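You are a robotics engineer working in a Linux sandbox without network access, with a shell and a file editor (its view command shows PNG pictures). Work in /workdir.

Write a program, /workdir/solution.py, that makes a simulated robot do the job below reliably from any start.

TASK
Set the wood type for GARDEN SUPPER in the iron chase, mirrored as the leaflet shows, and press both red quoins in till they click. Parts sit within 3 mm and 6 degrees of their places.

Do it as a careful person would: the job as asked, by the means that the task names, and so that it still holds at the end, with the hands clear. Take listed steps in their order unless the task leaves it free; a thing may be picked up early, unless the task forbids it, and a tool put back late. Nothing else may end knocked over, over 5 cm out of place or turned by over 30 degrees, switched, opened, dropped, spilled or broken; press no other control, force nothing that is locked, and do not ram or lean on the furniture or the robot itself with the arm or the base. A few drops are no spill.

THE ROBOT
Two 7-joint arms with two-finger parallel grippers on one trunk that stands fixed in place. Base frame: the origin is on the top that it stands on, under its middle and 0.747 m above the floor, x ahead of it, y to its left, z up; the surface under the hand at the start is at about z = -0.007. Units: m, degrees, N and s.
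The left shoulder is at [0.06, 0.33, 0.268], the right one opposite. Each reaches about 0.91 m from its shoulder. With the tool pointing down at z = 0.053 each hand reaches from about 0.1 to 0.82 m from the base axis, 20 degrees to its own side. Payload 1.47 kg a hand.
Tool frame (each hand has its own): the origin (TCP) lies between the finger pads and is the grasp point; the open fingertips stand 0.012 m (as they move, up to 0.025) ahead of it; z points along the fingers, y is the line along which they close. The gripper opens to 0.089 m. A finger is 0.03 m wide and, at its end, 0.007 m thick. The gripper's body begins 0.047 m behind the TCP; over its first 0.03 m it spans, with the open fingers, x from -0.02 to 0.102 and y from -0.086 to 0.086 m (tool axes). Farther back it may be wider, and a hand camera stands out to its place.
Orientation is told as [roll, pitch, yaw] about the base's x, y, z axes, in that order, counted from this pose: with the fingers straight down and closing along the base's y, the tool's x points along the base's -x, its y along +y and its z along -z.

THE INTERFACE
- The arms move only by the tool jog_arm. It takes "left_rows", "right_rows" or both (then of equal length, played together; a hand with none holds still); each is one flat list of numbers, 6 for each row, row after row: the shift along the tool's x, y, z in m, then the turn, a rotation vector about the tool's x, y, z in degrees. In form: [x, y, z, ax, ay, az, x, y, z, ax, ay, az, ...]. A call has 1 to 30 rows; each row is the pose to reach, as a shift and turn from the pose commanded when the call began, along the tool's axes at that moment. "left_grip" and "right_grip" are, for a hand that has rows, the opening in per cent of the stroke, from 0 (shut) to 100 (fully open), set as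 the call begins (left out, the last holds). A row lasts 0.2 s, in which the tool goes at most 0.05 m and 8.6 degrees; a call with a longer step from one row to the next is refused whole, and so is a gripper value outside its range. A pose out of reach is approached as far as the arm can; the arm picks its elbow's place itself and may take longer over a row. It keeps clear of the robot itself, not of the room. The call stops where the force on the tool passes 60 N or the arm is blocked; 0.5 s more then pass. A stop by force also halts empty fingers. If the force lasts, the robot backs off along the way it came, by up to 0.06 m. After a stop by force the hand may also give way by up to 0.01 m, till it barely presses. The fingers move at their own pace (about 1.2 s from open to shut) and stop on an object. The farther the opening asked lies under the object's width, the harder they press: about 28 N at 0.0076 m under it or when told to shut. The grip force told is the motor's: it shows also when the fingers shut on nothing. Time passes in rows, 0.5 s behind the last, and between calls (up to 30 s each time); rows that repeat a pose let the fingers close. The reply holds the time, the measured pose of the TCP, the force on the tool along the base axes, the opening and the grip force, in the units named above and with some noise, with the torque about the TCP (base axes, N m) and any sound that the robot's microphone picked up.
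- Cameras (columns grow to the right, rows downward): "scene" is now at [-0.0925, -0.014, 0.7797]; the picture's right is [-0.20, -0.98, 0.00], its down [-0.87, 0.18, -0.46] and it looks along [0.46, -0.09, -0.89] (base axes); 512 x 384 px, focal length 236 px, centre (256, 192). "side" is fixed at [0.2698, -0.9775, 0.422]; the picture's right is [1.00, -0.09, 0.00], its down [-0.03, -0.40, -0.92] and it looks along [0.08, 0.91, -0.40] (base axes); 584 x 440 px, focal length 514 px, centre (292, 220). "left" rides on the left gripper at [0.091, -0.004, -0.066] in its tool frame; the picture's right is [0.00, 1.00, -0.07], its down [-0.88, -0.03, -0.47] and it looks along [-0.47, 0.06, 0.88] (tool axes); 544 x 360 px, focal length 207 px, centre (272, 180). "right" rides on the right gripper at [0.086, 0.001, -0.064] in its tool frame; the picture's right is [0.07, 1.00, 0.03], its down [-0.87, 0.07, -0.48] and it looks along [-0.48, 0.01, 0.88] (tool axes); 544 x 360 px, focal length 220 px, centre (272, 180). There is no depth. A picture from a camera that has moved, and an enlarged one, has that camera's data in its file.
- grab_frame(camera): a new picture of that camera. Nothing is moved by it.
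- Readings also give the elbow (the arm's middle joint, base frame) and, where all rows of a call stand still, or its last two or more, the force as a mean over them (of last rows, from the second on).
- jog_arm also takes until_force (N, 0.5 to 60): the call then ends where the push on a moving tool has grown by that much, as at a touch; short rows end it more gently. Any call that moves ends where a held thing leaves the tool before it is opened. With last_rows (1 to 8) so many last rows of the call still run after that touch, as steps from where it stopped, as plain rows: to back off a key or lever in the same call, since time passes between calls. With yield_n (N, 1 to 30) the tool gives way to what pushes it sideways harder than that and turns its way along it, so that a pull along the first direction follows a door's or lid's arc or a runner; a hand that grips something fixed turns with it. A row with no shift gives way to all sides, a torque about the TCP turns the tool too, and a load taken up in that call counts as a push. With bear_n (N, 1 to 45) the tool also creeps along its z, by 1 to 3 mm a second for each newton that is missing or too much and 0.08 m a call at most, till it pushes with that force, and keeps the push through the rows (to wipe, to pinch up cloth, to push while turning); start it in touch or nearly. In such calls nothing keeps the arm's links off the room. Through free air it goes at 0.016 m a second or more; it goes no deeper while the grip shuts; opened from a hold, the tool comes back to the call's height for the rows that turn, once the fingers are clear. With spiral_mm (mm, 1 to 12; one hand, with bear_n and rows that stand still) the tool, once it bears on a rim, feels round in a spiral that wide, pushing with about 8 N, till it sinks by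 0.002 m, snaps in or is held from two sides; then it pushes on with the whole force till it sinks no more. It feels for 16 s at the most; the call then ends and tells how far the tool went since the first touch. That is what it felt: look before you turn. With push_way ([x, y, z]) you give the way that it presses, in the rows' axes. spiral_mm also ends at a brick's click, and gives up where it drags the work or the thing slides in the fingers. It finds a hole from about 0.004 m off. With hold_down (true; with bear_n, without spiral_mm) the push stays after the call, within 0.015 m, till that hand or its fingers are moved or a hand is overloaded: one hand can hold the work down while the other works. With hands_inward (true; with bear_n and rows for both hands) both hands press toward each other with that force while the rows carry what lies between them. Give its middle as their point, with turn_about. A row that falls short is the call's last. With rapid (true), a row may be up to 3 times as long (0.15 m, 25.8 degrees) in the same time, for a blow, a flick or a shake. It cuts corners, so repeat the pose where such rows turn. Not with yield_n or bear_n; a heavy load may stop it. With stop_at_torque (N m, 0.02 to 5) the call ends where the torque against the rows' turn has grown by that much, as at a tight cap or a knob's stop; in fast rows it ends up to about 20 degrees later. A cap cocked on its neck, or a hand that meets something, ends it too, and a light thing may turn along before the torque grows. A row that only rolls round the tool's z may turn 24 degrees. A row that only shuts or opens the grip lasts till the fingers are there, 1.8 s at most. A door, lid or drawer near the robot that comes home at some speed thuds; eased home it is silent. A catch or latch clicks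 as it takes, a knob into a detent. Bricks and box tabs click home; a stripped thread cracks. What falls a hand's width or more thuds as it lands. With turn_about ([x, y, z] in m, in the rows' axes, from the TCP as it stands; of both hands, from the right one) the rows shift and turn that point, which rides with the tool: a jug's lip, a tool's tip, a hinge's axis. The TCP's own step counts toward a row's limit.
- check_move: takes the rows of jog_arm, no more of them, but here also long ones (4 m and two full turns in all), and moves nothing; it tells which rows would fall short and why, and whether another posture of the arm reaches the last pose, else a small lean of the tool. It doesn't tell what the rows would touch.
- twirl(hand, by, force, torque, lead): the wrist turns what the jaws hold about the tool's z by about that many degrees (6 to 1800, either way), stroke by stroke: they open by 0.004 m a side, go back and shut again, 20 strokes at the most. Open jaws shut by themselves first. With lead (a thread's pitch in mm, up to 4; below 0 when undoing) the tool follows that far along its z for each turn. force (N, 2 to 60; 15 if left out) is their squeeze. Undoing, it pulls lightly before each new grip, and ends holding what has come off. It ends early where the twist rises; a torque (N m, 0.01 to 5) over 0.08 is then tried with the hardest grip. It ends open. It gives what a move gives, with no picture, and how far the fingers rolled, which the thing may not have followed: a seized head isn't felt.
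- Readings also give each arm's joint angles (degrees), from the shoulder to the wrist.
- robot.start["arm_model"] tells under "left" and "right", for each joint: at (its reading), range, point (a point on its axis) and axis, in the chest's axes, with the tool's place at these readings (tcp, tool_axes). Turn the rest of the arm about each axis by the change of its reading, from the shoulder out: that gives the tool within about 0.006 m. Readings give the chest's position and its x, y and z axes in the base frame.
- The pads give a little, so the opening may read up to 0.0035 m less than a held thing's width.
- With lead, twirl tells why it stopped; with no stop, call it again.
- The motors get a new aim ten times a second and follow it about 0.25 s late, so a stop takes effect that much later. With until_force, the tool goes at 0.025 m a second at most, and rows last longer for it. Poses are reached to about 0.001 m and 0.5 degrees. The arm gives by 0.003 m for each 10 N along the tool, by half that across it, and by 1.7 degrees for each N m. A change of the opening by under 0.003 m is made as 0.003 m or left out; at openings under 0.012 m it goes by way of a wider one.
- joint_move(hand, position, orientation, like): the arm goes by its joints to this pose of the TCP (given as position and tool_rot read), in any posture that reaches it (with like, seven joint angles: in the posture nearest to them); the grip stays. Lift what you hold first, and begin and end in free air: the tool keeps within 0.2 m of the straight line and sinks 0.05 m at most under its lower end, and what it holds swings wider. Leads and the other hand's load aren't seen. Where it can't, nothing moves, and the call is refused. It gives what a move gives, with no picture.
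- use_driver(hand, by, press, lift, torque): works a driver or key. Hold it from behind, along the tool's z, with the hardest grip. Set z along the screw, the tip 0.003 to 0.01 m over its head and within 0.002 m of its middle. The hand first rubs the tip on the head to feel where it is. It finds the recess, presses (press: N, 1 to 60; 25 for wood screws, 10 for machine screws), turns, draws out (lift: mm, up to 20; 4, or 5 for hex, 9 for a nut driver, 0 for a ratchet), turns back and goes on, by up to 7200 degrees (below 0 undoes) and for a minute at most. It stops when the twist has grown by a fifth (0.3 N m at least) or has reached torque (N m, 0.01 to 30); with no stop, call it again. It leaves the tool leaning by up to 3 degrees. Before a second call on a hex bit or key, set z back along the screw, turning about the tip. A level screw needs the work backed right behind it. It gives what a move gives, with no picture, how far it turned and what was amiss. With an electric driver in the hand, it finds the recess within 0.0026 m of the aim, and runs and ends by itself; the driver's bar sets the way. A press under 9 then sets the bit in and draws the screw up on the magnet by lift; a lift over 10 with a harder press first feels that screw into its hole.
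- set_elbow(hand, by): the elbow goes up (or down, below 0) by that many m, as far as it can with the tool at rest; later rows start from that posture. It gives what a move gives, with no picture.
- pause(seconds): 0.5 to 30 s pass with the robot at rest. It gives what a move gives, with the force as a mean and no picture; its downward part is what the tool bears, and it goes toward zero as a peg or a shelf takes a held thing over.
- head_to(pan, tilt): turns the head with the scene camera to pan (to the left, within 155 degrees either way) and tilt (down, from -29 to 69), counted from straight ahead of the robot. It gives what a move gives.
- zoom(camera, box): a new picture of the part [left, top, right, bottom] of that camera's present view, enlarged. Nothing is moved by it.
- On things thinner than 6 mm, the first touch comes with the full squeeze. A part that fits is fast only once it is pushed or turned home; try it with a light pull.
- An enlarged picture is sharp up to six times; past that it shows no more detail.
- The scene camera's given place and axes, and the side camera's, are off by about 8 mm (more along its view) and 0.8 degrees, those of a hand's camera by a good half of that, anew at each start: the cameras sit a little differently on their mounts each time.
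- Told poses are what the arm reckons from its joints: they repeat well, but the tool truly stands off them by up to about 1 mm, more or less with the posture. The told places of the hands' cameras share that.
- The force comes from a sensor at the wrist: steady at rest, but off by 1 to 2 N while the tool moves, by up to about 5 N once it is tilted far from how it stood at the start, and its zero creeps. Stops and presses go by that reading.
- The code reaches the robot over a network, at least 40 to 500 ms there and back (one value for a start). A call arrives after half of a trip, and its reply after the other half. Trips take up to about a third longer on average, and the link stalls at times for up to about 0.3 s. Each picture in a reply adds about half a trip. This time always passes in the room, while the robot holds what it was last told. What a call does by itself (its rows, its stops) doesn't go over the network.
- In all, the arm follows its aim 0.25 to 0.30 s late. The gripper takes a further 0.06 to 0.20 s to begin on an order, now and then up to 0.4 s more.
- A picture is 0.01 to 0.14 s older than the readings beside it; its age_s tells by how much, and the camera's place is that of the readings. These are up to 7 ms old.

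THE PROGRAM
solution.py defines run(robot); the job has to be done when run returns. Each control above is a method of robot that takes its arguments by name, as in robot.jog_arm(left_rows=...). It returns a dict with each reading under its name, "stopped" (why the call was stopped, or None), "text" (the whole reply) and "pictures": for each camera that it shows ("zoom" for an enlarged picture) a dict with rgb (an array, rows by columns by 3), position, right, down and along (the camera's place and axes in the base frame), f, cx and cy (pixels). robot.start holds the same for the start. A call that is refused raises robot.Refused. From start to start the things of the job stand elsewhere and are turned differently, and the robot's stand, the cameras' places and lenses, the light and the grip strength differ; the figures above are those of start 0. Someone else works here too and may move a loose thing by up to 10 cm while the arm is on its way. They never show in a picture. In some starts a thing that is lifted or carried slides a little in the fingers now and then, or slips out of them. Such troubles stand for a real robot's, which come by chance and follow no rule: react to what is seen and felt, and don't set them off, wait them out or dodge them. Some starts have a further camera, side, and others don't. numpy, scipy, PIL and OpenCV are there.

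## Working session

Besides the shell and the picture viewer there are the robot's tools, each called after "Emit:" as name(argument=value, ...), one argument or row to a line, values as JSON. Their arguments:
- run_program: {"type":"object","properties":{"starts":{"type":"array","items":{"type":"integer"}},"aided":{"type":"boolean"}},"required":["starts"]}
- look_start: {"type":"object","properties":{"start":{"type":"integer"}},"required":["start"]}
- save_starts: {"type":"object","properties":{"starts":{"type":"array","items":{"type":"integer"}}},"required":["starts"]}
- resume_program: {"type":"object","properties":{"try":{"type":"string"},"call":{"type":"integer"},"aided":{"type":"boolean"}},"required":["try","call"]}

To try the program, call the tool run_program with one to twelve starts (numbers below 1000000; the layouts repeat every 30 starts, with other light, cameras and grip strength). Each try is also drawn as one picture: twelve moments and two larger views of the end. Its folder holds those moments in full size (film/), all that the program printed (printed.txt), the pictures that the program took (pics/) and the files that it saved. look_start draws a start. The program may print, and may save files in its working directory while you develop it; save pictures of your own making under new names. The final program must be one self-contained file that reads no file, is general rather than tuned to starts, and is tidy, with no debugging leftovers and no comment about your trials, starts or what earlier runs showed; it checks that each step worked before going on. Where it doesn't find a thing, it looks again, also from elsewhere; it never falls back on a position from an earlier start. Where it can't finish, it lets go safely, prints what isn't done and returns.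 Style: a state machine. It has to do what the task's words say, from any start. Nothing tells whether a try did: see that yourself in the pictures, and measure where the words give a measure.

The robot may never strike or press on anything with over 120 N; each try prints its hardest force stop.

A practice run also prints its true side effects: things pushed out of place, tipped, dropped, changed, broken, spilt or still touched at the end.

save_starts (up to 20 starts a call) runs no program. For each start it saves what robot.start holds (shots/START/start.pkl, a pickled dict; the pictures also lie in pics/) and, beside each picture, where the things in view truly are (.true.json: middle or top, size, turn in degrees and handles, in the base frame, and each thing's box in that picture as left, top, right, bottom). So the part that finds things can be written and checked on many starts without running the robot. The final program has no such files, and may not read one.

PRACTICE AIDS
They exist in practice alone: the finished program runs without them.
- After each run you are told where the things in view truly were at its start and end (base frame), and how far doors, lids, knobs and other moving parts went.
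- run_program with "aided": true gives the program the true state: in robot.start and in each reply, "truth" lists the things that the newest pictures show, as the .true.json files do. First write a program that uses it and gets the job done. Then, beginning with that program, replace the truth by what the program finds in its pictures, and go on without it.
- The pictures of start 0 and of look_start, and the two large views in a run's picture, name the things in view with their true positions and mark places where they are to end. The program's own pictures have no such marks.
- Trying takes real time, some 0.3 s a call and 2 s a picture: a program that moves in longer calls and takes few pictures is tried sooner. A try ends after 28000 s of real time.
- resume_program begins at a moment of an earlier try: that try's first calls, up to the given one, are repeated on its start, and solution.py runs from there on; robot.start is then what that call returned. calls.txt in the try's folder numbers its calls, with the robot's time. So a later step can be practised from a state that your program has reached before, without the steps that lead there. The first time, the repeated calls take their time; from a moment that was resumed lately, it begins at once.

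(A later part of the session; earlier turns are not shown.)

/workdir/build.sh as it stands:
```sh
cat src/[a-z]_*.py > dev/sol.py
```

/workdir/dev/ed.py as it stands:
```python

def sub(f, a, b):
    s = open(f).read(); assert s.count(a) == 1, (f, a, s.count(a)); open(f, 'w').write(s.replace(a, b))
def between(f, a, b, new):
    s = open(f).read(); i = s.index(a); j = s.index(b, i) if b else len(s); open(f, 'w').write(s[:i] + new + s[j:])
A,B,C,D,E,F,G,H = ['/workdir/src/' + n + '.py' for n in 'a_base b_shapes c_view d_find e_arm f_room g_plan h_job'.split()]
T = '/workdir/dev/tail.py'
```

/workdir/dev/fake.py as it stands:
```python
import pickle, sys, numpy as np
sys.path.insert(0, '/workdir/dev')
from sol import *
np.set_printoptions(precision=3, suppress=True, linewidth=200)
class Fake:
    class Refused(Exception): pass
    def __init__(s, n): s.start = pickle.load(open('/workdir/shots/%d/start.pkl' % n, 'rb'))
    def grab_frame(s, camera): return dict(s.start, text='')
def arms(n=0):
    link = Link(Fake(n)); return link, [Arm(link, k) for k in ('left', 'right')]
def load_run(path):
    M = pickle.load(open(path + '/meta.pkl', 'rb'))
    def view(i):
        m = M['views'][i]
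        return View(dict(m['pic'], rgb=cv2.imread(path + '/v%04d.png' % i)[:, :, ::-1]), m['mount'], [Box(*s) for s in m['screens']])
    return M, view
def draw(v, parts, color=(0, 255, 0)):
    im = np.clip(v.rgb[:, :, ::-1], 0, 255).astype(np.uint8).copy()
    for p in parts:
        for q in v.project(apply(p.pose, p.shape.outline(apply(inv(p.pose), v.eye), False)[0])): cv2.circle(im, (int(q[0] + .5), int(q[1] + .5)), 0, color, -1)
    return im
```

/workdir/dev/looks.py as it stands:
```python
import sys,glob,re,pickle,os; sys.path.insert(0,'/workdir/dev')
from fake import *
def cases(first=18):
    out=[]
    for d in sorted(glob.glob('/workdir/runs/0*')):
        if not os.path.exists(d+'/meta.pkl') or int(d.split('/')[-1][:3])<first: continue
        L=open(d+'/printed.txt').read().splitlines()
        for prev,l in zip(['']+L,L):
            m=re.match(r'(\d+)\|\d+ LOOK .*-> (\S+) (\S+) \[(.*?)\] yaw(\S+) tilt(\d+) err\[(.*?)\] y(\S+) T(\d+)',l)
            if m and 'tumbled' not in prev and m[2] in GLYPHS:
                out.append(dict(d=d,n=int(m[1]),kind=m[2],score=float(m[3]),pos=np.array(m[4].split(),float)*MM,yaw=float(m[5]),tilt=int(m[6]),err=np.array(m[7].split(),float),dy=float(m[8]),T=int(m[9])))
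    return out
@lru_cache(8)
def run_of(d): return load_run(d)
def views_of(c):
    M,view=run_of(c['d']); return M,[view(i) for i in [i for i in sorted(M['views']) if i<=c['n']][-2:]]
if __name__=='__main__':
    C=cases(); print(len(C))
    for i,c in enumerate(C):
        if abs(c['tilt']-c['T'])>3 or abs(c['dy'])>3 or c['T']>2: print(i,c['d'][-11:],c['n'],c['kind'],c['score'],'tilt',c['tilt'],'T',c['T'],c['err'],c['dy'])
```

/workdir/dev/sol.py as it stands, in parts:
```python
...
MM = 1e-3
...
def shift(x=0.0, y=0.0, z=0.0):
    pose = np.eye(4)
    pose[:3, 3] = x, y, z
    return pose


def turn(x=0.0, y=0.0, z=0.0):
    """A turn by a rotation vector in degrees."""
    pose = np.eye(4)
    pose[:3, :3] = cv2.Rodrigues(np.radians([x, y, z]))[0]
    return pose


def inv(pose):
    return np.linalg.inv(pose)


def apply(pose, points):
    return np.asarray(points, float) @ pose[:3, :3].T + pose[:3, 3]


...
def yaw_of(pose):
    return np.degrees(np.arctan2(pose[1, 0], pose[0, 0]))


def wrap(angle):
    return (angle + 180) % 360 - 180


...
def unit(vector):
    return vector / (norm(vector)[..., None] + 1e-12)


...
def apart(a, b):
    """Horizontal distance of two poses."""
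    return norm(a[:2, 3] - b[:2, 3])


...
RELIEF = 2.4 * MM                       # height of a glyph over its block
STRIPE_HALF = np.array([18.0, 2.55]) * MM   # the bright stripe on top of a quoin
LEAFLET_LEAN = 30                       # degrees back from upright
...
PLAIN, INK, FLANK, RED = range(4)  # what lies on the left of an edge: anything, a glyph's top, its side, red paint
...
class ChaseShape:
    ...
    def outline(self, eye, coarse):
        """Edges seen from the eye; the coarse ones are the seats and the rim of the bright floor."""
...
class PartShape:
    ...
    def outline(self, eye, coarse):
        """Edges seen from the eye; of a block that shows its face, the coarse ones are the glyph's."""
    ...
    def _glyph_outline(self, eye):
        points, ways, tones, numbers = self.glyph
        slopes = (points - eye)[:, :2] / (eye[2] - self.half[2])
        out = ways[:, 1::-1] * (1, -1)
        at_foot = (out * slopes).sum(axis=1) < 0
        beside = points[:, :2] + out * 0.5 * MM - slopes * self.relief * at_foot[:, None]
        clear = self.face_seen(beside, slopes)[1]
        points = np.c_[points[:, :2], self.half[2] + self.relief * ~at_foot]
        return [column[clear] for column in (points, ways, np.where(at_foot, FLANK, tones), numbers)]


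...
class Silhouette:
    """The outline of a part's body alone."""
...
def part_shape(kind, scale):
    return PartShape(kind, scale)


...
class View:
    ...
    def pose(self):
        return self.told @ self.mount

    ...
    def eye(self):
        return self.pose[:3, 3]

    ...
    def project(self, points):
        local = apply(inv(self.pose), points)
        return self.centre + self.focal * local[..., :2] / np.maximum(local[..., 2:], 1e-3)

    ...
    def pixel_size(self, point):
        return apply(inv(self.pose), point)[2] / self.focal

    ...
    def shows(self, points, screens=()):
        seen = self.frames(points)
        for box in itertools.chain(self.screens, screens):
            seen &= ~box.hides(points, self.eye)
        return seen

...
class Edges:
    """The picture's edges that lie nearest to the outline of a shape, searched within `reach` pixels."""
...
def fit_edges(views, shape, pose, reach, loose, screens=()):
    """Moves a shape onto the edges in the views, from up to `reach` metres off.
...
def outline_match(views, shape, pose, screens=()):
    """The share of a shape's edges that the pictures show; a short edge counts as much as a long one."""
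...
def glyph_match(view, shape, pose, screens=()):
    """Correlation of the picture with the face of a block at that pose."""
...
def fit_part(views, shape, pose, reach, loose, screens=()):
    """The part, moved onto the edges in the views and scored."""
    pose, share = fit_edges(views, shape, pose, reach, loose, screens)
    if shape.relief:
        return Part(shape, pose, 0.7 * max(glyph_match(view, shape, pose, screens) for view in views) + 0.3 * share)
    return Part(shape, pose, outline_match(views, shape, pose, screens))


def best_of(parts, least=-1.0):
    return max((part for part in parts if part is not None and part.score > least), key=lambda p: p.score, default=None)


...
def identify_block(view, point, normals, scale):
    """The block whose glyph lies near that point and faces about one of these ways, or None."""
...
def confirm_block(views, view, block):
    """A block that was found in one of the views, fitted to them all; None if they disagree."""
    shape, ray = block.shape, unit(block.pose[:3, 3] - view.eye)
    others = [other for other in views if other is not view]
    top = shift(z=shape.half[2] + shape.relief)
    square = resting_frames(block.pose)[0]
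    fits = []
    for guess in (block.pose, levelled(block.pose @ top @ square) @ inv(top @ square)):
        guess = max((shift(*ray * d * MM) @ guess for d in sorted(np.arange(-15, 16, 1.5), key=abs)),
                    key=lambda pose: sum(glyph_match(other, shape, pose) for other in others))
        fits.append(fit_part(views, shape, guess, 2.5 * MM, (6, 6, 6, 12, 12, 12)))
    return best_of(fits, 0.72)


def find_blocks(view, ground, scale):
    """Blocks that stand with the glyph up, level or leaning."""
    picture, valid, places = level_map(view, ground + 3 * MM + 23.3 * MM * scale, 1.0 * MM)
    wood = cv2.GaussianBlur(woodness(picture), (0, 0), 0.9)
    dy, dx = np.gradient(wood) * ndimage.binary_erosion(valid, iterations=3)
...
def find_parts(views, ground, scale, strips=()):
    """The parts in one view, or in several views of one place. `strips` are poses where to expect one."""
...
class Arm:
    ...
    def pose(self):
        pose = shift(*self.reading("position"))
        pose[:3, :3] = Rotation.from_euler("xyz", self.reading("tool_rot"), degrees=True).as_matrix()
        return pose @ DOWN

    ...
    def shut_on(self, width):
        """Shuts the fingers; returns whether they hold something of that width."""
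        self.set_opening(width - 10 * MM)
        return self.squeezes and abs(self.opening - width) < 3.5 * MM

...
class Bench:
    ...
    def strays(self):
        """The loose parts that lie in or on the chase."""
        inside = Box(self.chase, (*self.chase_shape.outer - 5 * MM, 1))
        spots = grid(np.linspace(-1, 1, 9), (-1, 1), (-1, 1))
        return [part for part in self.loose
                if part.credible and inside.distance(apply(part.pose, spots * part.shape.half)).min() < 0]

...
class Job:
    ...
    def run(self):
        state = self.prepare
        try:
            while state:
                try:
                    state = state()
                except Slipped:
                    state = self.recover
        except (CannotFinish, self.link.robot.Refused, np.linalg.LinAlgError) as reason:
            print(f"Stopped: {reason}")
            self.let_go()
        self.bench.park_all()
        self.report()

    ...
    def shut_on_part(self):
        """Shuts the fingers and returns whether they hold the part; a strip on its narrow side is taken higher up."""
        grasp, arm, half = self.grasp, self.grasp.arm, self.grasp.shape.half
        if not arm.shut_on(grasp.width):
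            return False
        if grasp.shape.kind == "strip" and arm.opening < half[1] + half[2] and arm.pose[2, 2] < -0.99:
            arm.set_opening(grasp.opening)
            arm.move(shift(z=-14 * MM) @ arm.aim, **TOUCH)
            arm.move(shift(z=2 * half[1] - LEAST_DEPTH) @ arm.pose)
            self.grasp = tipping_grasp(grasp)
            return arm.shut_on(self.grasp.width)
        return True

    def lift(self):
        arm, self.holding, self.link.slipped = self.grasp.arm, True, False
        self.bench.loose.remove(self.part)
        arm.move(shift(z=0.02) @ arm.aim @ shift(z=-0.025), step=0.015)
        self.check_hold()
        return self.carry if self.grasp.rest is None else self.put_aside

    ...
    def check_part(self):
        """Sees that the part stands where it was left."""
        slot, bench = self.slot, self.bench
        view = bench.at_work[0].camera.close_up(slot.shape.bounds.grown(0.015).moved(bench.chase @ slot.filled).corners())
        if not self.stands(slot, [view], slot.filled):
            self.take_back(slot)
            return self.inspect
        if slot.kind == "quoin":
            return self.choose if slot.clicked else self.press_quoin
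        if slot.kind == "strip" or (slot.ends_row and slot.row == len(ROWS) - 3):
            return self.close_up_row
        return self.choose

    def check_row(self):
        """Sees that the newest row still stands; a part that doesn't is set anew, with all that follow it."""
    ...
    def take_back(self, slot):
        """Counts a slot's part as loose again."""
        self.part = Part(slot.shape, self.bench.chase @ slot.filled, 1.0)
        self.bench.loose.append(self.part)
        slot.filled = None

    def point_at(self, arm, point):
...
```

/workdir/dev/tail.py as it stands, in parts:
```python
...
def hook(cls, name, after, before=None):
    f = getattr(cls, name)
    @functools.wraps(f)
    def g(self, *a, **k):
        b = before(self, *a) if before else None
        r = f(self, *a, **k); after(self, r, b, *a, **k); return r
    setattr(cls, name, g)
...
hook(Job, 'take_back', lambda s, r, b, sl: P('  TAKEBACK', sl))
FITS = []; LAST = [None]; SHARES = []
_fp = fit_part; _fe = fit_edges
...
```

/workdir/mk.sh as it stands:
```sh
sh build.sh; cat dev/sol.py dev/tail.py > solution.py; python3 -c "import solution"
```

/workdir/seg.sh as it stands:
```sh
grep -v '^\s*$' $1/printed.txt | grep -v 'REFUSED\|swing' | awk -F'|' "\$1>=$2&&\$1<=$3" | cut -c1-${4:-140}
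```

```bash
cd /workdir && cat > dev/lshow.py <<'E'
from looks import *
C=cases(); rows=[]
def tile(v,parts,centre,size=280,r=.024):
    c=v.project(centre); k=size/2/(r/v.pixel_size(centre))
    im=cv2.warpAffine(np.clip(v.rgb[:,:,::-1],0,255).astype(np.uint8),np.array([[k,0,size/2-k*c[0]],[0,k,size/2-k*c[1]]]),(size,size))
    for p,col in parts:
        for q in (v.project(apply(p.pose, p.shape.outline(apply(inv(p.pose), v.eye), False)[0]))-c)*k+size/2: cv2.circle(im,(int(q[0]+.5),int(q[1]+.5)),0,col,-1)
    return im
for i in map(int,sys.argv[1:]):
    c=C[i]; M,V=views_of(c); sh=part_shape(c['kind'],M['scale'])
    true=shift(*(c['pos']-c['err']*MM))@turn(z=c['yaw']-c['dy'])
    got=[p for p in find_parts(V,M['table'],M['scale']) if apart(p.pose,true)<.01]
    t=fit_part(V,sh,true,1.5*MM,(3,3,3,0,0,5))
    for p in got+[t]: print(i,p.kind,'%.3f'%p.score,'tilt %.0f'%np.degrees(np.arccos(min(1,p.pose[2,2]))),'glyph',[round(float(glyph_match(v,sh,p.pose)),2) for v in V],'sil %.2f'%outline_match(V,Silhouette(sh),p.pose))
    rows.append(np.hstack([tile(v,[(t,(0,255,0))]+[(p,(0,0,255)) for p in got],true[:3,3]) for v in V]))
cv2.imwrite('/tmp/m.png',np.vstack([np.hstack(rows[i:i+2]) for i in range(0,len(rows),2)]))
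E
cd dev; python3 lshow.py 74 277 328 388 213 130
```

```text
74 daisy 0.783 tilt 5 glyph [0.89, 0.86] sil 0.57
74 daisy 0.867 tilt 0 glyph [0.9, 0.92] sil 0.98
277 daisy 0.839 tilt 16 glyph [0.91, 0.92] sil 0.70
277 daisy 0.874 tilt 0 glyph [0.93, 0.93] sil 1.00
328 daisy 0.820 tilt 15 glyph [0.89, 0.92] sil 0.63
328 daisy 0.833 tilt 0 glyph [0.91, 0.9] sil 0.93
388 leaf 0.748 tilt 16 glyph [0.78, 0.75] sil 0.58
388 leaf 0.796 tilt 0 glyph [0.78, 0.83] sil 0.96
213 daisy 0.813 tilt 17 glyph [0.86, 0.91] sil 0.73
213 daisy 0.829 tilt 0 glyph [0.9, 0.89] sil 1.00
130 N 0.735 tilt 7 glyph [0.86, 0.63] sil 0.58
130 N 0.743 tilt 0 glyph [0.61, 0.88] sil 0.67
```

View /tmp/m.png

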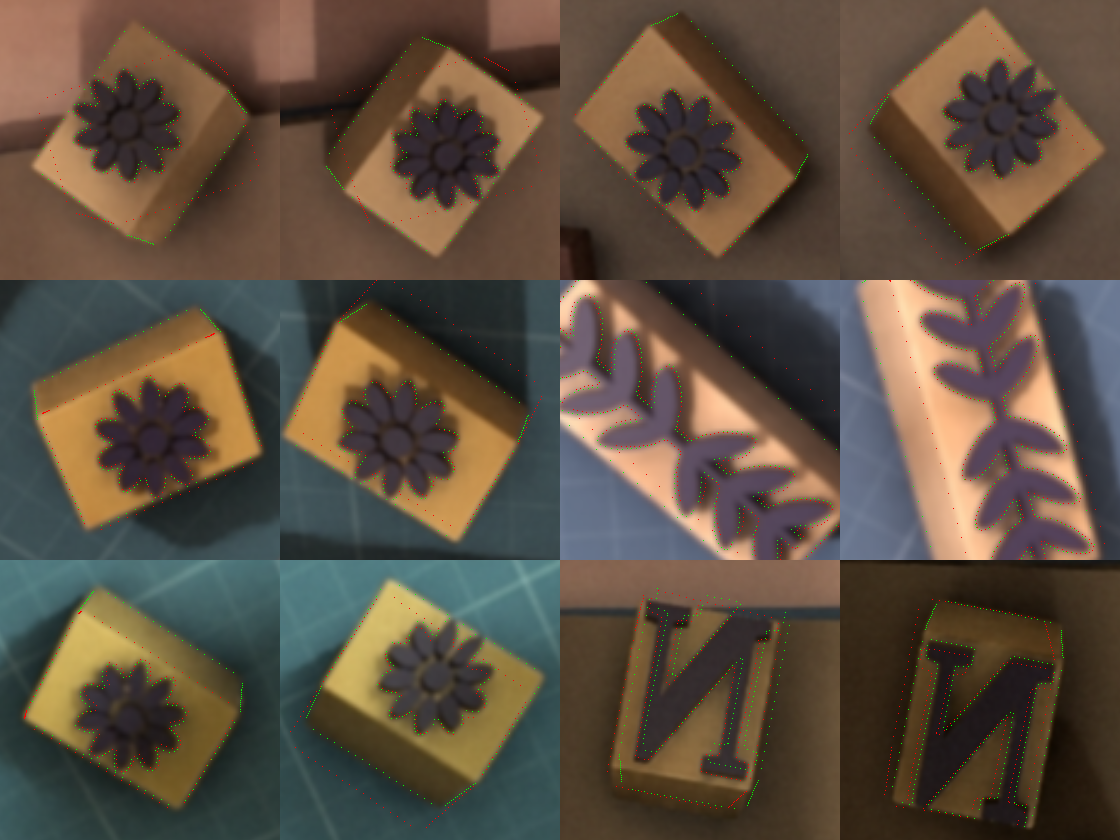

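```bash
cd /workdir/dev && cat > lreg.py <<'E'
from looks import *
from collections import defaultdict
C=cases(); D=defaultdict(list)
for c in C:
    if c['T']>0 or len(D[c['kind']])>24: continue
    M,V=views_of(c); sh=part_shape(c['kind'],M['scale'])
    true=shift(*(c['pos']-c['err']*MM))@turn(z=c['yaw']-c['dy'])
    pose,_=fit_edges(V,Silhouette(sh),true,1.5*MM,(3,3,3,0,0,5))
    if outline_match(V,Silhouette(sh),pose)<.9: continue
    rows=[]
    for v in V:
        e=Edges(v,sh,pose,3.5); px=v.pixel_size(pose[:3,3]); eye=apply(inv(pose),v.eye)
        pts,ways,tones,lines=sh.outline(eye,False); seen=v.shows(apply(pose,pts)); ways=ways[seen]
        out=ways[:,1::-1]*(1,-1); sl=((e.points-eye)[:,:2]/(eye[2]-sh.half[2])*out).sum(1)
        k=((v.project(apply(pose,e.points+np.c_[out,0*sl]*MM))-v.project(apply(pose,e.points)))*e.normals).sum(1)
        m=e.found&((e.tones==INK)|(e.tones==FLANK))
        rows.append(np.c_[e.offsets/k,sl,out,(e.points[:,:2]*out)/MM/100][m])
    D[c['kind']].append(np.vstack(rows))
for k,L in D.items():
    if not L: continue
    R=np.vstack(L); A=np.c_[np.ones(len(R)),np.maximum(R[:,1],0),np.minimum(R[:,1],0),R[:,2:]]
    x=least_squares(lambda x:A@x-R[:,0],np.zeros(7),loss='soft_l1',f_scale=.1).x
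    print(k,len(L),'grow %.2f top %+.2f foot %+.2f dx %.2f dy %.2f sx%% %.1f sy%% %.1f'%tuple(x),'rms %.2f'%np.median(abs(A@x-R[:,0])))
E
python3 lreg.py 2>&1 | grep -v Warn
```

```text
  rows.append(np.c_[e.offsets/k,sl,out,(e.points[:,:2]*out)/MM/100][m])
N 25 grow -0.22 top -0.58 foot -0.22 dx 0.04 dy 0.01 sx% -0.6 sy% -0.5 rms 0.12
D 25 grow -0.18 top -0.41 foot +0.06 dx 0.02 dy -0.01 sx% -0.7 sy% -0.5 rms 0.12
A 25 grow -0.13 top -0.36 foot +0.05 dx 0.02 dy -0.04 sx% -1.4 sy% -0.6 rms 0.12
G 25 grow -0.21 top -0.68 foot -0.10 dx 0.03 dy 0.05 sx% -0.8 sy% -0.4 rms 0.10
leaf 25 grow -0.30 top +0.11 foot -0.72 dx 0.03 dy 0.02 sx% -0.3 sy% -3.7 rms 0.12
daisy 25 grow -0.24 top -0.57 foot -0.14 dx -0.00 dy -0.00 sx% -1.6 sy% -0.5 rms 0.09
R 24 grow -0.15 top -0.27 foot -0.12 dx 0.01 dy -0.01 sx% -1.8 sy% -0.7 rms 0.14
E 25 grow -0.14 top -0.07 foot +0.39 dx 0.01 dy 0.01 sx% -1.0 sy% 0.1 rms 0.12
P 25 grow -0.10 top -0.43 foot +0.20 dx 0.04 dy 0.04 sx% -1.3 sy% -0.4 rms 0.11
U 20 grow -0.27 top -0.32 foot -0.38 dx 0.03 dy 0.06 sx% 0.0 sy% -0.1 rms 0.11
S 19 grow -0.15 top -0.58 foot +0.04 dx -0.02 dy 0.02 sx% -0.9 sy% -0.1 rms 0.10
```

```bash
cd /workdir && python3 - <<'E'
import sys; sys.path.insert(0,'dev')
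from ed import *
sub(B, """        points = np.c_[points[:, :2], self.half[2] + self.relief * ~at_foot]
""", """        points = np.c_[points[:, :2] - out * GLYPH_THINNING, self.half[2] + self.relief * ~at_foot]
""")
sub(B, """STRIPE_HALF =""", """GLYPH_THINNING = 0.33 * MM              # by which a dark glyph's edge seems to lie farther in
STRIPE_HALF =""")
E
sh build.sh; cd dev; cat > lrun.py <<'E'
from looks import *
from multiprocessing import Pool
import time
C=cases()
def work(i):
    c=C[i]; M,V=views_of(c); sh=part_shape(c['kind'],M['scale']); t0=time.process_time()
    top=c['pos']+(0,0,sh.half[2]+sh.relief)
    normals = unit(np.array([(0, 0, 1), (0.28, 0, 1), (-0.28, 0, 1), (0, 0.28, 1), (0, -0.28, 1)]))
    p=None
    for v in V:
        b=identify_block(v,top,normals,M['scale'])
        p=b and confirm_block(V,v,b)
        if p: break
    if not p: return i,None
    k=2 if sh.reversible else 1
    return i,(p.kind,p.score,np.degrees(np.arccos(min(1,p.pose[2,2])))-c['T'],wrap(k*(yaw_of(p.pose)-c['yaw']+c['dy']))/k,outline_match(V,Silhouette(p.shape),p.pose),min(glyph_match(v,p.shape,p.pose) for v in V),time.process_time()-t0)
if __name__=='__main__':
    R=Pool(2).map(work,range(len(C)),8)
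    for i,r in R:
        c=C[i]
        if not r or r[0]!=c['kind'] or abs(r[2])>4.5 or abs(r[3])>2.5 or r[4]<.62 or r[5]<.7: print(i,c['d'][-11:],c['kind'],'T',c['T'],r and '%s %.2f dt %.0f dy %.0f sil %.2f gmin %.2f'%r[:6])
    A=np.array([r[1:] for _,r in R if r]); print('score/dt/dy/sil/gmin/time'); print(np.percentile(abs(A),[5,50,95],axis=0))
E
time python3 lrun.py
```

```text
29 /018_start1 E T 0 E 0.81 dt 5 dy -1 sil 0.59 gmin 0.86
80 020_start16 P T 0 P 0.80 dt 0 dy -0 sil 0.63 gmin 0.35
130 021_start14 N T 0 N 0.81 dt 1 dy -0 sil 0.61 gmin 0.47
162 022_start14 N T 0 N 0.81 dt 0 dy -0 sil 0.62 gmin 0.49
167 022_start14 N T 0 N 0.80 dt 4 dy 0 sil 0.65 gmin 0.69
236 /022_start6 U T 39 U 0.73 dt -31 dy -1 sil 0.33 gmin 0.41
354 024_start42 R T 0 R 0.81 dt 3 dy -1 sil 0.62 gmin 0.89
392 024_start47 U T 0 U 0.82 dt 3 dy -0 sil 0.72 gmin 0.61
422 024_start50 daisy T 0 daisy 0.90 dt 6 dy -0 sil 0.82 gmin 0.91
score/dt/dy/sil/gmin/time
[[0.845 0.098 0.029 0.791 0.833 0.375]
 [0.908 0.396 0.253 0.965 0.896 0.487]
 [0.944 1.266 0.736 1.    0.923 0.597]]
real	1m48.612s
user	3m29.884s
sys	0m5.073s
```

```bash
cd /workdir/dev && python3 lshow.py 80 162 167 392 29 354 | cut -c1-80
```

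```text
80 P 0.802 tilt 0 glyph [0.92, 0.35] sil 0.63
80 P 0.808 tilt 0 glyph [0.91, 0.35] sil 0.69
162 N 0.810 tilt 1 glyph [0.9, 0.49] sil 0.61
162 N 0.821 tilt 0 glyph [0.54, 0.89] sil 0.72
167 N 0.757 tilt 1 glyph [0.87, 0.74] sil 0.75
167 N 0.797 tilt 0 glyph [0.68, 0.9] sil 0.57
392 U 0.820 tilt 3 glyph [0.9, 0.61] sil 0.73
392 U 0.806 tilt 0 glyph [0.76, 0.89] sil 0.75
29 E 0.820 tilt 3 glyph [0.91, 0.86] sil 0.71
29 E 0.843 tilt 0 glyph [0.9, 0.86] sil 1.00
354 R 0.810 tilt 3 glyph [0.9, 0.89] sil 0.62
354 R 0.800 tilt 0 glyph [0.89, 0.88] sil 0.83
```

View /tmp/m.png

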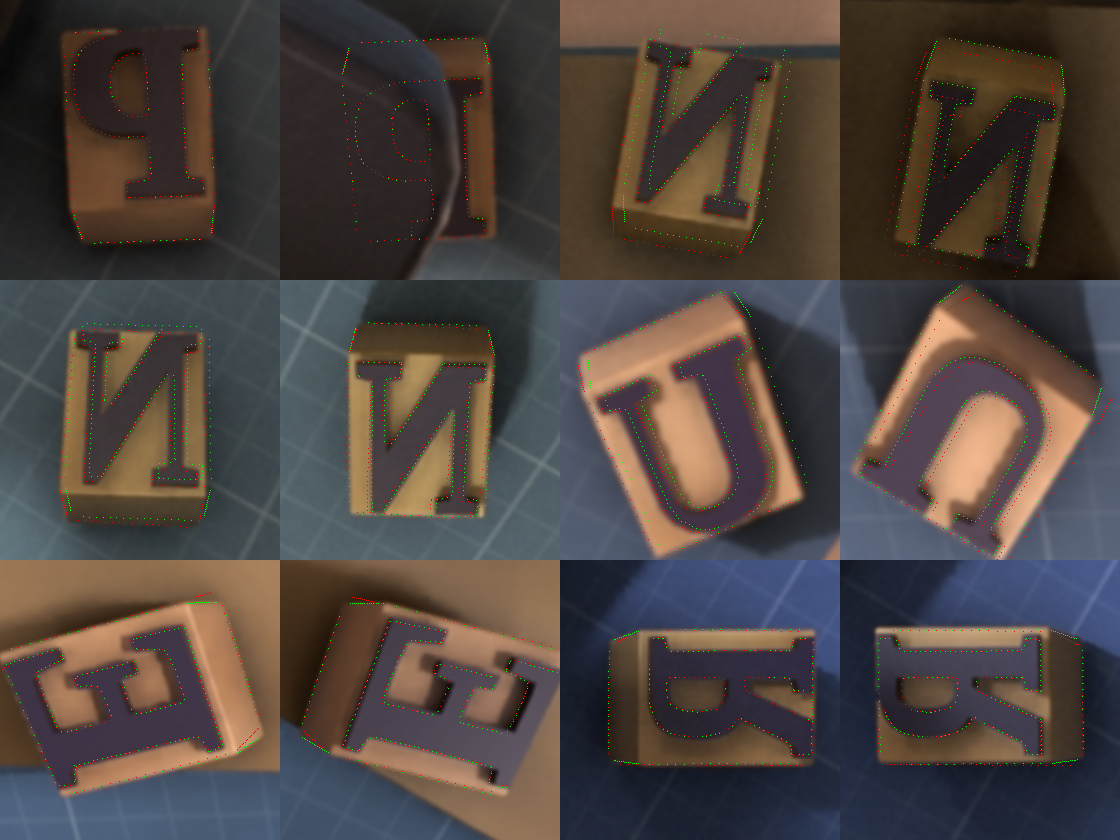

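```bash
cd /workdir && python3 - <<'E'
import sys; sys.path.insert(0,'dev')
from ed import *
sub(D, """        fits.append(fit_part(views, shape, guess, 2.5 * MM, (6, 6, 6, 12, 12, 12)))
    return best_of(fits, 0.72)
""", """        fits.append(fit_part(views, shape, guess, 2.5 * MM, (6, 6, 6, 12, 12, 12)))
    if shape.kind == "daisy":
        pose = best_of(fits).pose
        fits += [fit_part(views, shape, pose @ turn(z=angle), 1.5 * MM, (3, 3, 3, 6, 6, 6))
                 for angle in range(PETAL_ANGLE, 180, PETAL_ANGLE)]
    return max((fit for fit in fits if fit.score > 0.72), default=None,
               key=lambda fit: fit.score + 0.3 * outline_match(views, Silhouette(shape), fit.pose))
""")
sub(B, """STRIPE_HALF =""", """PETAL_ANGLE = 36                        # degrees from one of the daisy's petals to the next
STRIPE_HALF =""")
E
sh build.sh; cd dev; python3 lrun.py; cat ../src/f_room.py
```

```text
29 /018_start1 E T 0 E 0.81 dt 5 dy -1 sil 0.59 gmin 0.86
80 020_start16 P T 0 P 0.80 dt 0 dy -0 sil 0.63 gmin 0.35
130 021_start14 N T 0 N 0.81 dt 1 dy -0 sil 0.61 gmin 0.47
162 022_start14 N T 0 N 0.81 dt 0 dy -0 sil 0.63 gmin 0.49
167 022_start14 N T 0 N 0.80 dt 4 dy 0 sil 0.65 gmin 0.69
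236 /022_start6 U T 39 U 0.73 dt -31 dy -1 sil 0.33 gmin 0.41
354 024_start42 R T 0 R 0.81 dt 3 dy -1 sil 0.62 gmin 0.89
392 024_start47 U T 0 U 0.82 dt 3 dy -0 sil 0.72 gmin 0.61
422 024_start50 daisy T 0 daisy 0.90 dt 6 dy -0 sil 0.82 gmin 0.91
score/dt/dy/sil/gmin/time
[[0.845 0.102 0.028 0.792 0.833 0.358]
 [0.908 0.396 0.253 0.966 0.896 0.444]
 [0.944 1.234 0.732 1.    0.923 0.577]]


# ---------------------------------------------------------------- the forme

ROWS = ("GARDEN"[::-1], ["strip"], ["leaf", "daisy", "leaf"], ["strip"], "SUPPER"[::-1], ["strip"], ["quoin"] * 2)


class Slot:
    """A part's place in the chase's frame. `filled` is the pose of the part that sits there."""

    def __init__(self, shape, x, y, row, column):
        self.shape, self.kind = shape, shape.kind
        self.pose = shift(x, y, shape.half[2])
        self.row, self.column = row, column
        self.ends_row = column == len(ROWS[row]) - 1
        self.filled = None
        self.clicked = False
        self.attempts = 0

    def __str__(self):
        return f"{self.kind} (row {self.row + 1}, place {self.column + 1})"

    @property
    def rim(self):
        """Height of the wall or strip that the fingertips have to stay over."""
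        beside_wall = self.row == 0 or self.kind == "strip"
        return (WALL_HEIGHT if beside_wall else SIZES["strip"][2] * MM) * self.shape.scale

    def takes(self, pose):
        """Whether a part at that pose in the chase is so near that closing up the rows brings it home."""
        if self.shape.reversible and pose[0, 0] < 0:
            pose = pose @ turn(z=180)
        x, y, z = (pose - self.pose)[:3, 3] / MM
        beside, short, high = {"strip": (3, 25, 3), "quoin": (3, 3, 8)}.get(self.kind, (3 if self.ends_row else 6, 7, 3))
        return -3 < x < beside and -short < y < 3 and abs(z) < high and abs(yaw_of(pose)) < 6 and pose[2, 2] > 0.985


def lay_out(scale):
    """The slots in the order of setting: row by row from the far wall, with the play shared out evenly."""
    rows = [[part_shape(kind, scale) for kind in row] for row in ROWS]
    width, y = INNER * scale
    y_gap = 2 * (y - sum(row[0].half[1] for row in rows)) / (len(rows) + 1)
    slots = []
    for number, row in enumerate(rows):
        x, x_gap = -width, 2 * (width - sum(shape.half[0] for shape in row)) / (len(row) + 1)
        y -= y_gap + 2 * row[0].half[1]
        for column, shape in enumerate(row):
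            x += x_gap + 2 * shape.half[0]
            middle = SEAT * (2 * column - 1, 1) * scale if shape.kind == "quoin" else (x - shape.half[0], y + shape.half[1])
            slots.append(Slot(shape, *middle, number, column))
    return slots


# ---------------------------------------------------------------- the work place

CARRY_HEIGHT = 0.05                     # of the lowest point of hand and load, over the table
DETOURS = (None, None, (0.28, -0.17, -0.13), (0.33, 0, -0.1))  # from the left shoulder
CLEAR_WIDTH = 0.45                      # from the chase to where other things may stand on the left
ROOM_WIDTH = 0.68                       # from the chase to where a wall may be on the left
CLUTTER_HEIGHT = 0.07
MAST = Box.between((-0.06, 0, 0), (-0.04, 0, 0.8), 0.04)


class Bench:
    """What is known of the work place, and the ways through it."""

    def __init__(self, arms):
        self.arms = arms
        self.table = 0.0
        self.body = [MAST] + [Box.between(arm.shoulder * (1, 1, 0), arm.shoulder, 0.058) for arm in arms]
        self.fixtures = self.body
        self.clutter, self.bumps = [], []
        self.chase, self.chase_shape = None, ChaseShape(1.0)
        self.slots, self.loose = [], []
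        self.at_work = list(arms)

    @property
    def scale(self):
        return self.chase_shape.scale

    def set_backdrop(self, leaflet):
        """Keeps the arms off the leaflet, if it was seen, off the walls and off what stands beside the work."""
        x, y = self.chase[:2, 3]
        wall = Box.between((0, -1.5, -0.1), (0.5, 1.5, 1.5))
        left = wall.moved(shift(y=max(y + ROOM_WIDTH, self.arms[0].shoulder[1] + ELBOW_ROOM - 0.02)) @ turn(z=90))
        if leaflet:
            top = leaflet.pose @ shift(leaflet.half[0], 0, leaflet.half[2])
            self.fixtures = self.body + [left, wall.moved(shift(*top[:2, 3]) @ turn(z=yaw_of(top) / 2)), leaflet]
        else:
            self.fixtures = self.body + [left, wall.moved(shift(x + 0.2) @ turn(y=LEAFLET_LEAN / 2))]
        self.clutter = [Box.between((x - 0.15, y + CLEAR_WIDTH, -1), (1.5, 1.5, self.table + CLUTTER_HEIGHT))]

    def covers(self, point):
        """Whether a point lies in the work area or just beside it."""
        x, y = point[:2] - self.chase[:2, 3]
        return abs(y) < CLEAR_WIDTH + 0.09 and -0.42 < x < 0.33

    def spots(self, start):
        """Points all over the work area, the nearest to that one first."""
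        spots = grid((-0.19, -0.02, 0.15), np.arange(-3, 4) * 0.15) + self.chase[:2, 3]
        return sorted(spots, key=lambda spot: norm(spot - start[:2]))

    def strays(self):
        """The loose parts that lie in or on the chase."""
        inside = Box(self.chase, (*self.chase_shape.outer - 5 * MM, 1))
        spots = grid(np.linspace(-1, 1, 9), (-1, 1), (-1, 1))
        return [part for part in self.loose
                if part.credible and inside.distance(apply(part.pose, spots * part.shape.half)).min() < 0]

    def contents(self, without=None):
        """The parts that are set, in the chase's frame."""
        return [slot.shape.bounds.moved(slot.filled) for slot in self.slots if slot.filled is not None and slot is not without]

    def forme(self, without=None):
        return [box.moved(self.chase) for box in self.chase_shape.walls + self.contents(without)]

    def things(self, without=None):
        loose = [part.box for part in self.loose if part is not without and part.credible]
        return [self.chase_shape.plate.moved(self.chase)] + self.forme() + loose

    def clearance(self, pose, spheres, boxes):
        """The least distance of spheres that ride with a pose from these boxes and the table."""
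        points = apply(pose, spheres[:, :3])
        near = [box.distance(points) for box in boxes if box.distance(pose[:3, 3]) < 0.35]
        return (np.min(near + [points[:, 2] - self.table], axis=0) - spheres[:, 3]).min()

    def obstacles(self, arm):
        """The fixtures, the clutter, where an arm met something, and the shoulder of the other arm, which is parked."""
        bulge = arm.shoulder * (1, -1, 1) + (0.02, 0.072 * arm.side, 0)
        return self.fixtures + self.clutter + self.bumps + [Box.between(bulge, bulge + (0, 0, 0.05), 0.065)]

    def forearm_gap(self, arm, joints):
        forearm = np.linspace(*arm.chain(joints)[1][3:5], 6)
        return min(box.distance(forearm).min() for box in self.obstacles(arm)) - 0.05

    def park(self, arm):
        """Takes an arm up in front of its shoulder, out of the scene camera's way."""
        goal = shift(*arm.shoulder + (0.25, 0.07 * arm.side, 0.13)) @ turn(z=180) @ DOWN
        if self._go(arm, goal, None):
            self.at_work.remove(arm)

    def park_all(self, but=None):
        for arm in sorted(self.at_work, key=lambda arm: -arm.pose[1, 3] * arm.side):
            if arm is not but:
                self.park(arm)

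    def travel(self, arm, goal, load=None):
        """Takes the tool to a pose over all that lies on the table. `load` is the box that it holds."""
        self.park_all(but=arm)
        self.at_work = [arm] + [other for other in self.at_work if other is not arm]
        return self._go(arm, goal, load)

    def _go(self, arm, goal, load):
        """Takes the tool into the open, swings it over by the joints, if need be by a detour, and brings it down."""
        joints = arm.solve(goal)
        if joints is None:
            return False
        spheres = hand_spheres(arm.opening)
        if load:
            spheres = np.vstack([spheres, np.c_[load.corners(), np.zeros(8)]])
        bumps = len(self.bumps)
        for way_out, swings, way_in in self._routes(arm, goal, joints, spheres):
            free = self._follow(arm, way_out)
            if free and all(self._swing(arm, *swing) for swing in swings):
                return self._follow(arm, way_in)
            if len(self.bumps) > bumps or (load and arm.link.slipped):
                break
            if not free:
                self._unfold(arm, spheres)
        return False

    def _routes(self, arm, goal, joints, spheres):
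        """Clear routes from where the arm is now: the way out, the poses and postures to swing to, and the way in."""
        for detour in DETOURS:
            for height in (CARRY_HEIGHT, 0.075, 0.12):
                way_out, start = self._into_the_open(arm, arm.aim, arm.joints, spheres, height)
                way_in, end = self._into_the_open(arm, goal, joints, spheres, height)
                postures = [start, end]
                if detour:
                    middle = arm.solve(shift(*arm.shoulder + np.multiply(detour, (1, arm.side, 1))) @ turn(z=180) @ DOWN)
                    postures[1:1] = [np.r_[middle[:6], posture[6]] for posture in postures]
                if all(self._passable(arm, *leg, spheres) for leg in zip(postures, postures[1:])):
                    poses = [arm.chain(posture)[0] for posture in postures[1:-1]] + way_in[-1:]
                    yield way_out, zip(poses, postures[1:]), way_in[::-1]
                    break

    def _swing(self, arm, pose, joints):
        """Swings an arm over and returns whether it arrived; if it meets something, it goes back and keeps off there."""
        start = arm.aim, arm.joints
        stopped = arm.swing(pose, joints)
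        if stopped not in (None, "refused") and SLIP not in stopped:
            self.bumps.append(Box(arm.pose @ shift(z=-0.12), (0.02, 0.02, 0.12)))
            arm.swing(*start)
        return not stopped

    def _into_the_open(self, arm, pose, joints, spheres, height):
        """The way from a pose up to that height and away from the robot's body; and the joint angles at its end."""
        lift = height - self.clearance(pose, spheres, [])
        if self.clearance(shift(z=max(lift, 0)) @ pose, spheres, self.clutter) < 0.02:
            lift += CLUTTER_HEIGHT + 0.025 - height
        lift *= lift > 1 * MM
        nearest = min(self.body, key=lambda box: box.distance(pose[:3, 3]))
        ways = unit((pose - nearest.pose)[:2, 3]), unit(apply(pose, WRIST[-1, :3])[:2] - arm.shoulder[:2])
        least_slack = min(arm.slack(joints) - 1, 2)
        for retreat, away in [(0, ways[0]), *itertools.product((0.03, 0.06, 0.1, 0.14), ways)]:
            end = shift(*away * retreat, lift) @ pose
            found = arm.solve_near(joints, end)
            if (found is not None and found[3] < MOST_FOLD and arm.slack(found) > least_slack
                    and self.clearance(end, spheres, self.body) > 0.025):
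                break
        way = [pose] + [shift(*away * 0.01, lift) @ pose] * bool(lift and retreat) + [end] * bool(lift or retreat)
        return way, joints if found is None else found

    def _unfold(self, arm, spheres):
        """Frees an arm that is caught at the ends of its joints: the elbow opens, the wrist turns back, the hand rises."""
        here = arm.chain(arm.joints)[0]
        eased = np.clip(arm.joints, arm.limits[:, 0] + 12, arm.limits[:, 1] - 12)
        for elbow, shoulder in itertools.product((-10, -5), (0, -4, 4, -8)):
            pose = arm.chain(eased + (0, shoulder, 0, elbow, 0, 0, 0))[0] @ inv(here) @ arm.aim
            pose = shift(z=max(0, self.clearance(arm.aim, spheres, []) + 0.02 - self.clearance(pose, spheres, []))) @ pose
            if self.clearance(pose, spheres, self.obstacles(arm)) > 0.015 and arm.reaches(pose):
                arm.move(pose, step=0.01, until_force=8)
                return

    def _passable(self, arm, one, other, spheres):
        """Whether the even way from one posture to the other is clear, or no nearer to anything than its ends."""
        postures = np.linspace(one, other, 5 + int(abs(other - one).max() / 12))
        poses = [arm.chain(joints)[0] for joints in postures]
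        gaps = np.array([(self.clearance(pose, spheres, self.obstacles(arm)) - 0.02, self.clearance(pose, spheres, []) - 0.044,
                          self.forearm_gap(arm, joints) - 0.02, arm.elbow_gap(joints))
                         for pose, joints in zip(poses, postures)])
        bow = norm((poses[len(poses) // 2] - (poses[0] + poses[-1]) / 2)[:3, 3])
        return bow < 0.16 and (gaps.min(axis=0) > np.minimum(0, np.minimum(gaps[0], gaps[-1])) - 4 * MM).all()

    @staticmethod
    def _follow(arm, way):
        """Moves the tool on from the first pose of a way, through the others; returns whether it arrived."""
        if len(way) == 1:
            return True
        if (len(way) > 2 and not arm.reaches(*way[1:])) or arm.move(*way[1:], way[-1]):
            return False
        if norm((arm.pose - way[-1])[:3, 3]) > 5 * MM or angle_between(arm.pose, way[-1]) > 3:
            arm.aim = arm.pose
            return False
        return True

    def viewpoints(self, arms, points, surround, eye):
        """Arms and tool poses that put the hand's camera at the eye, or near it, with the points in plain view."""
        turns = [turn(z=yaw) @ turn(y=lean) @ DOWN for yaw in range(0, 360, 30) for lean in (0, -25, 30)]
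        inward = unit(np.array([0.33, 0.0, eye[2] + 0.1]) - eye)
        for retreat, arm in itertools.product((0, 0.04, 0.08, 0.13), arms):
            spheres = hand_spheres(arm.opening)
            for pose in [arm.aim] + sorted(turns, key=lambda pose: angle_between(arm.aim, pose) + 400 * (1 + pose[2, 2])):
                pose = placed(pose, eye + inward * retreat - pose[:3, :3] @ arm.camera.on_carrier[:3, 3])
                view = arm.camera.preview(pose)
                if (view.shows(points).all() and view.frames(surround).all() and self.clearance(pose, spheres, []) > CARRY_HEIGHT
                        and self.clearance(pose, spheres, self.obstacles(arm)) > 0.027):
                    joints = arm.solve(pose)
                    if (joints is not None and joints[3] < MOST_FOLD and self.forearm_gap(arm, joints) > 0.01
                            and any(self._routes(arm, pose, joints, spheres))):
                        yield arm, pose

    def look(self, arms, subject, way, margin):
        """A close-up of a box with that margin round it, by a hand camera that stands that way off it; or None."""
        corners = subject.corners()
        rim = grid((-margin, margin), (-margin, margin), [0]) @ levelled(subject.pose)[:3, :3].T
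        needed, wanted = ((corners[:, None] + rim * part).reshape(-1, 3) for part in (0.5, 1))
        for arm, pose in itertools.islice(self.viewpoints(arms, corners, needed, subject.pose[:3, 3] + way), 4):
            if self.travel(arm, pose):
                return arm.camera.close_up(wanted)
        return None

    def arms_for(self, point):
        """The arms, the handier one for that place first."""
        return sorted(self.arms, key=lambda arm: norm(point - arm.shoulder) - 0.1 * (arm in self.at_work))
```

```bash
cd /workdir && grep -n "GLYPH_THINNING\|PETAL_ANGLE\|yellowness\|array_split" src/*.py | cut -c1-150; grep -h ' pick .*-> lift' runs/02[0-4]*/printed.txt | sed 's/.* w \([0-9.]*\)\/\([0-9.]*\).*/\1 \2/' | awk '{d=$1-$2; h[sprintf("%.1f",int(d*2+(d>0?.5:-.5))/2)]++} END{for(k in h) print k,h[k]}' | sort -n | tr '\n' ';'; sh seg.sh runs/024_start37 270 375 130
```

```text
src/b_shapes.py:12:GLYPH_THINNING = 0.33 * MM              # by which a dark glyph's edge seems to lie farther in
src/b_shapes.py:13:PETAL_ANGLE = 36                        # degrees from one of the daisy's petals to the next
src/b_shapes.py:204:        points = np.c_[points[:, :2] - out * GLYPH_THINNING, self.half[2] + self.relief * ~at_foot]
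src/c_view.py:70:        batches = np.array_split(self.project(points), len(points) // 30000 + 1)
src/d_find.py:168:                 for angle in range(PETAL_ANGLE, 180, PETAL_ANGLE)]
src/d_find.py:262:        yellowness = max(0, np.median((colours[:, 1] - colours[:, 2]) / (colours[:, 0] + 10)))
src/d_find.py:263:        if share < 0.5 or np.percentile(redness(colours), 70) < 0.36 + 0.4 * yellowness:
-0.5 29;-0.0 119;0.0 46;0.5 17;1.0 1;1.5 2;2.5 4;273|499   sits leaf True 0.80 [ 0.1 -3.6  0. ] [ 0.   0.  -0.3]
277|504 LOOK daisy (row 3, place 2) -> daisy 0.84 [ 458 -305    8] yaw-52 tilt16 err[-2.8 -1.5 -0.7] y-1 T0
282|516   pick right cost 0.8 lean 16 open 7.0 w 22.7/20.1 -> lift
287|522   grip True score 0.60 45 [-0.2  1.4 -0.4] [ 0.3  8.2 -0.7] tip 11.3 at 3 8 err[ 2.6  0.  -0.4] y2 T16
288|522   chase True [342.  -40.2   0.8] -77.14 share 0.20
292|532   slide True [ 0.7 -3.8  3.7] [0.8 0.2 0.1]
293|533   leave [ 0.6 -4.   2.6] [ 1.4 -0.5  2.7]
297|538   sits daisy False 0.48 [-0. -3.  0.] [ 0.   0.  -0.5]
302|542   chase True [341.5 -39.9   1.3] -77.11 share 0.35
302|542   sits daisy False 0.41 [-0.9 -2.2 -0.2] [ 2.3 -0.6 -0.5]
302|542   TAKEBACK daisy (row 3, place 2)
306|547 LOOK daisy (row 3, place 2) -> daisy 0.83 [353 -37  11] yaw-79 tilt11 err[ 1.4  0.7 -0.3] y-1 T0
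311|563   pick right cost 1.5 lean 11 open 7.0 w 21.1/20.1 -> aside 1
312|564   PUT_ASIDE
324|582 LOOK daisy (row 3, place 2) -> daisy 0.82 [182  19   2] yaw88 tilt10 err[1.9 0.1 0.3] y0 T0
329|594   pick right cost 0.8 lean 10 open 7.0 w 21.1/20.1 -> lift
334|599   grip True score 0.69 45 [-0.6  0.6 -0.3] [ 0.4  3.7 -0.3] tip 12.8 at 2 4 err[ 1.2 -0.8 -0.6] y0 T9
335|599   chase True [341.8 -40.    0.9] -77.15 share 0.72
336|604   lower True [ 3.6 -3.5  1.2] [ 3.2 -3.6  2.3] [0.2 0.3 0.7]
337|607   slide True [-5.2 -3.5  2.5] [0.1 0.3 0.4]
338|608   leave [-5.1 -3.4  2.5] [ 0.7 -0.5  2.9]
342|613   sits daisy False 0.29 [-1.8 -1.6  0. ] [ 0.   0.  -1.6]
347|617   chase True [342.1 -40.1   1.3] -77.14 share 0.32
347|617   sits daisy False 0.43 [-3.4 -1.4 -0.5] [-2.8 -0.7 -1.9]
347|617   TAKEBACK daisy (row 3, place 2)
351|621 LOOK daisy (row 3, place 2) -> daisy 0.82 [354 -32  11] yaw102 tilt0 err[ 1.7 -0.1 -0.9] y-0 T0
356|636   pick right cost 2.5 lean 0 open 2.5 w 19.8/20.1 -> aside 1
357|637   PUT_ASIDE
369|655 LOOK daisy (row 3, place 2) -> daisy 0.87 [ 440 -260    8] yaw90 tilt0 err[-0.9  0.  -0.4] y-0 T0
374|669   pick right cost 0.8 lean 0 open 7.0 w 19.8/20.1 -> lift
```

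```bash
cd /workdir && python3 - <<'E'
import sys; sys.path.insert(0,'dev')
from ed import *
sub(H, """        except (CannotFinish, self.link.robot.Refused, np.linalg.LinAlgError) as reason:
""", """        except Exception as reason:  # whatever ends the job, the hands have to let go
""")
sub(H, '''        """Shuts the fingers and returns whether they hold the part; a strip on its narrow side is taken higher up."""''',
 '''        """Shuts the fingers and returns whether they hold the part well; a strip on its narrow side is taken higher."""''')
sub(H, """            return arm.shut_on(self.grasp.width)
        return True
""", """            return arm.shut_on(self.grasp.width)
        return grasp.rest is not None or arm.opening < grasp.width + 1.5 * MM
""")
sub(H, """        arm, self.holding, self.link.slipped = self.grasp.arm, True, False
""", """        arm, self.holding, self.link.slipped = self.grasp.arm, True, False
        self.disturbed |= self.part in self.bench.strays()
""")
sub(H, """            return self.close_up_row
        return self.choose

    def check_row""", """            return self.close_up_row
        return self.check_row if slot.ends_row else self.choose

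    def check_row""")
sub(H, """        self.bench.loose.append(self.part)
        slot.filled = None
""", """        self.bench.loose.append(self.part)
        slot.filled, self.disturbed = None, True
""")
sub(T, """FITS = [];""", """hook(Job, 'let_go', lambda *a: None, lambda s: print(traceback.format_exc()[-900:]))
FITS = [];""")
E
sh mk.sh && echo built
```

```text
built
```

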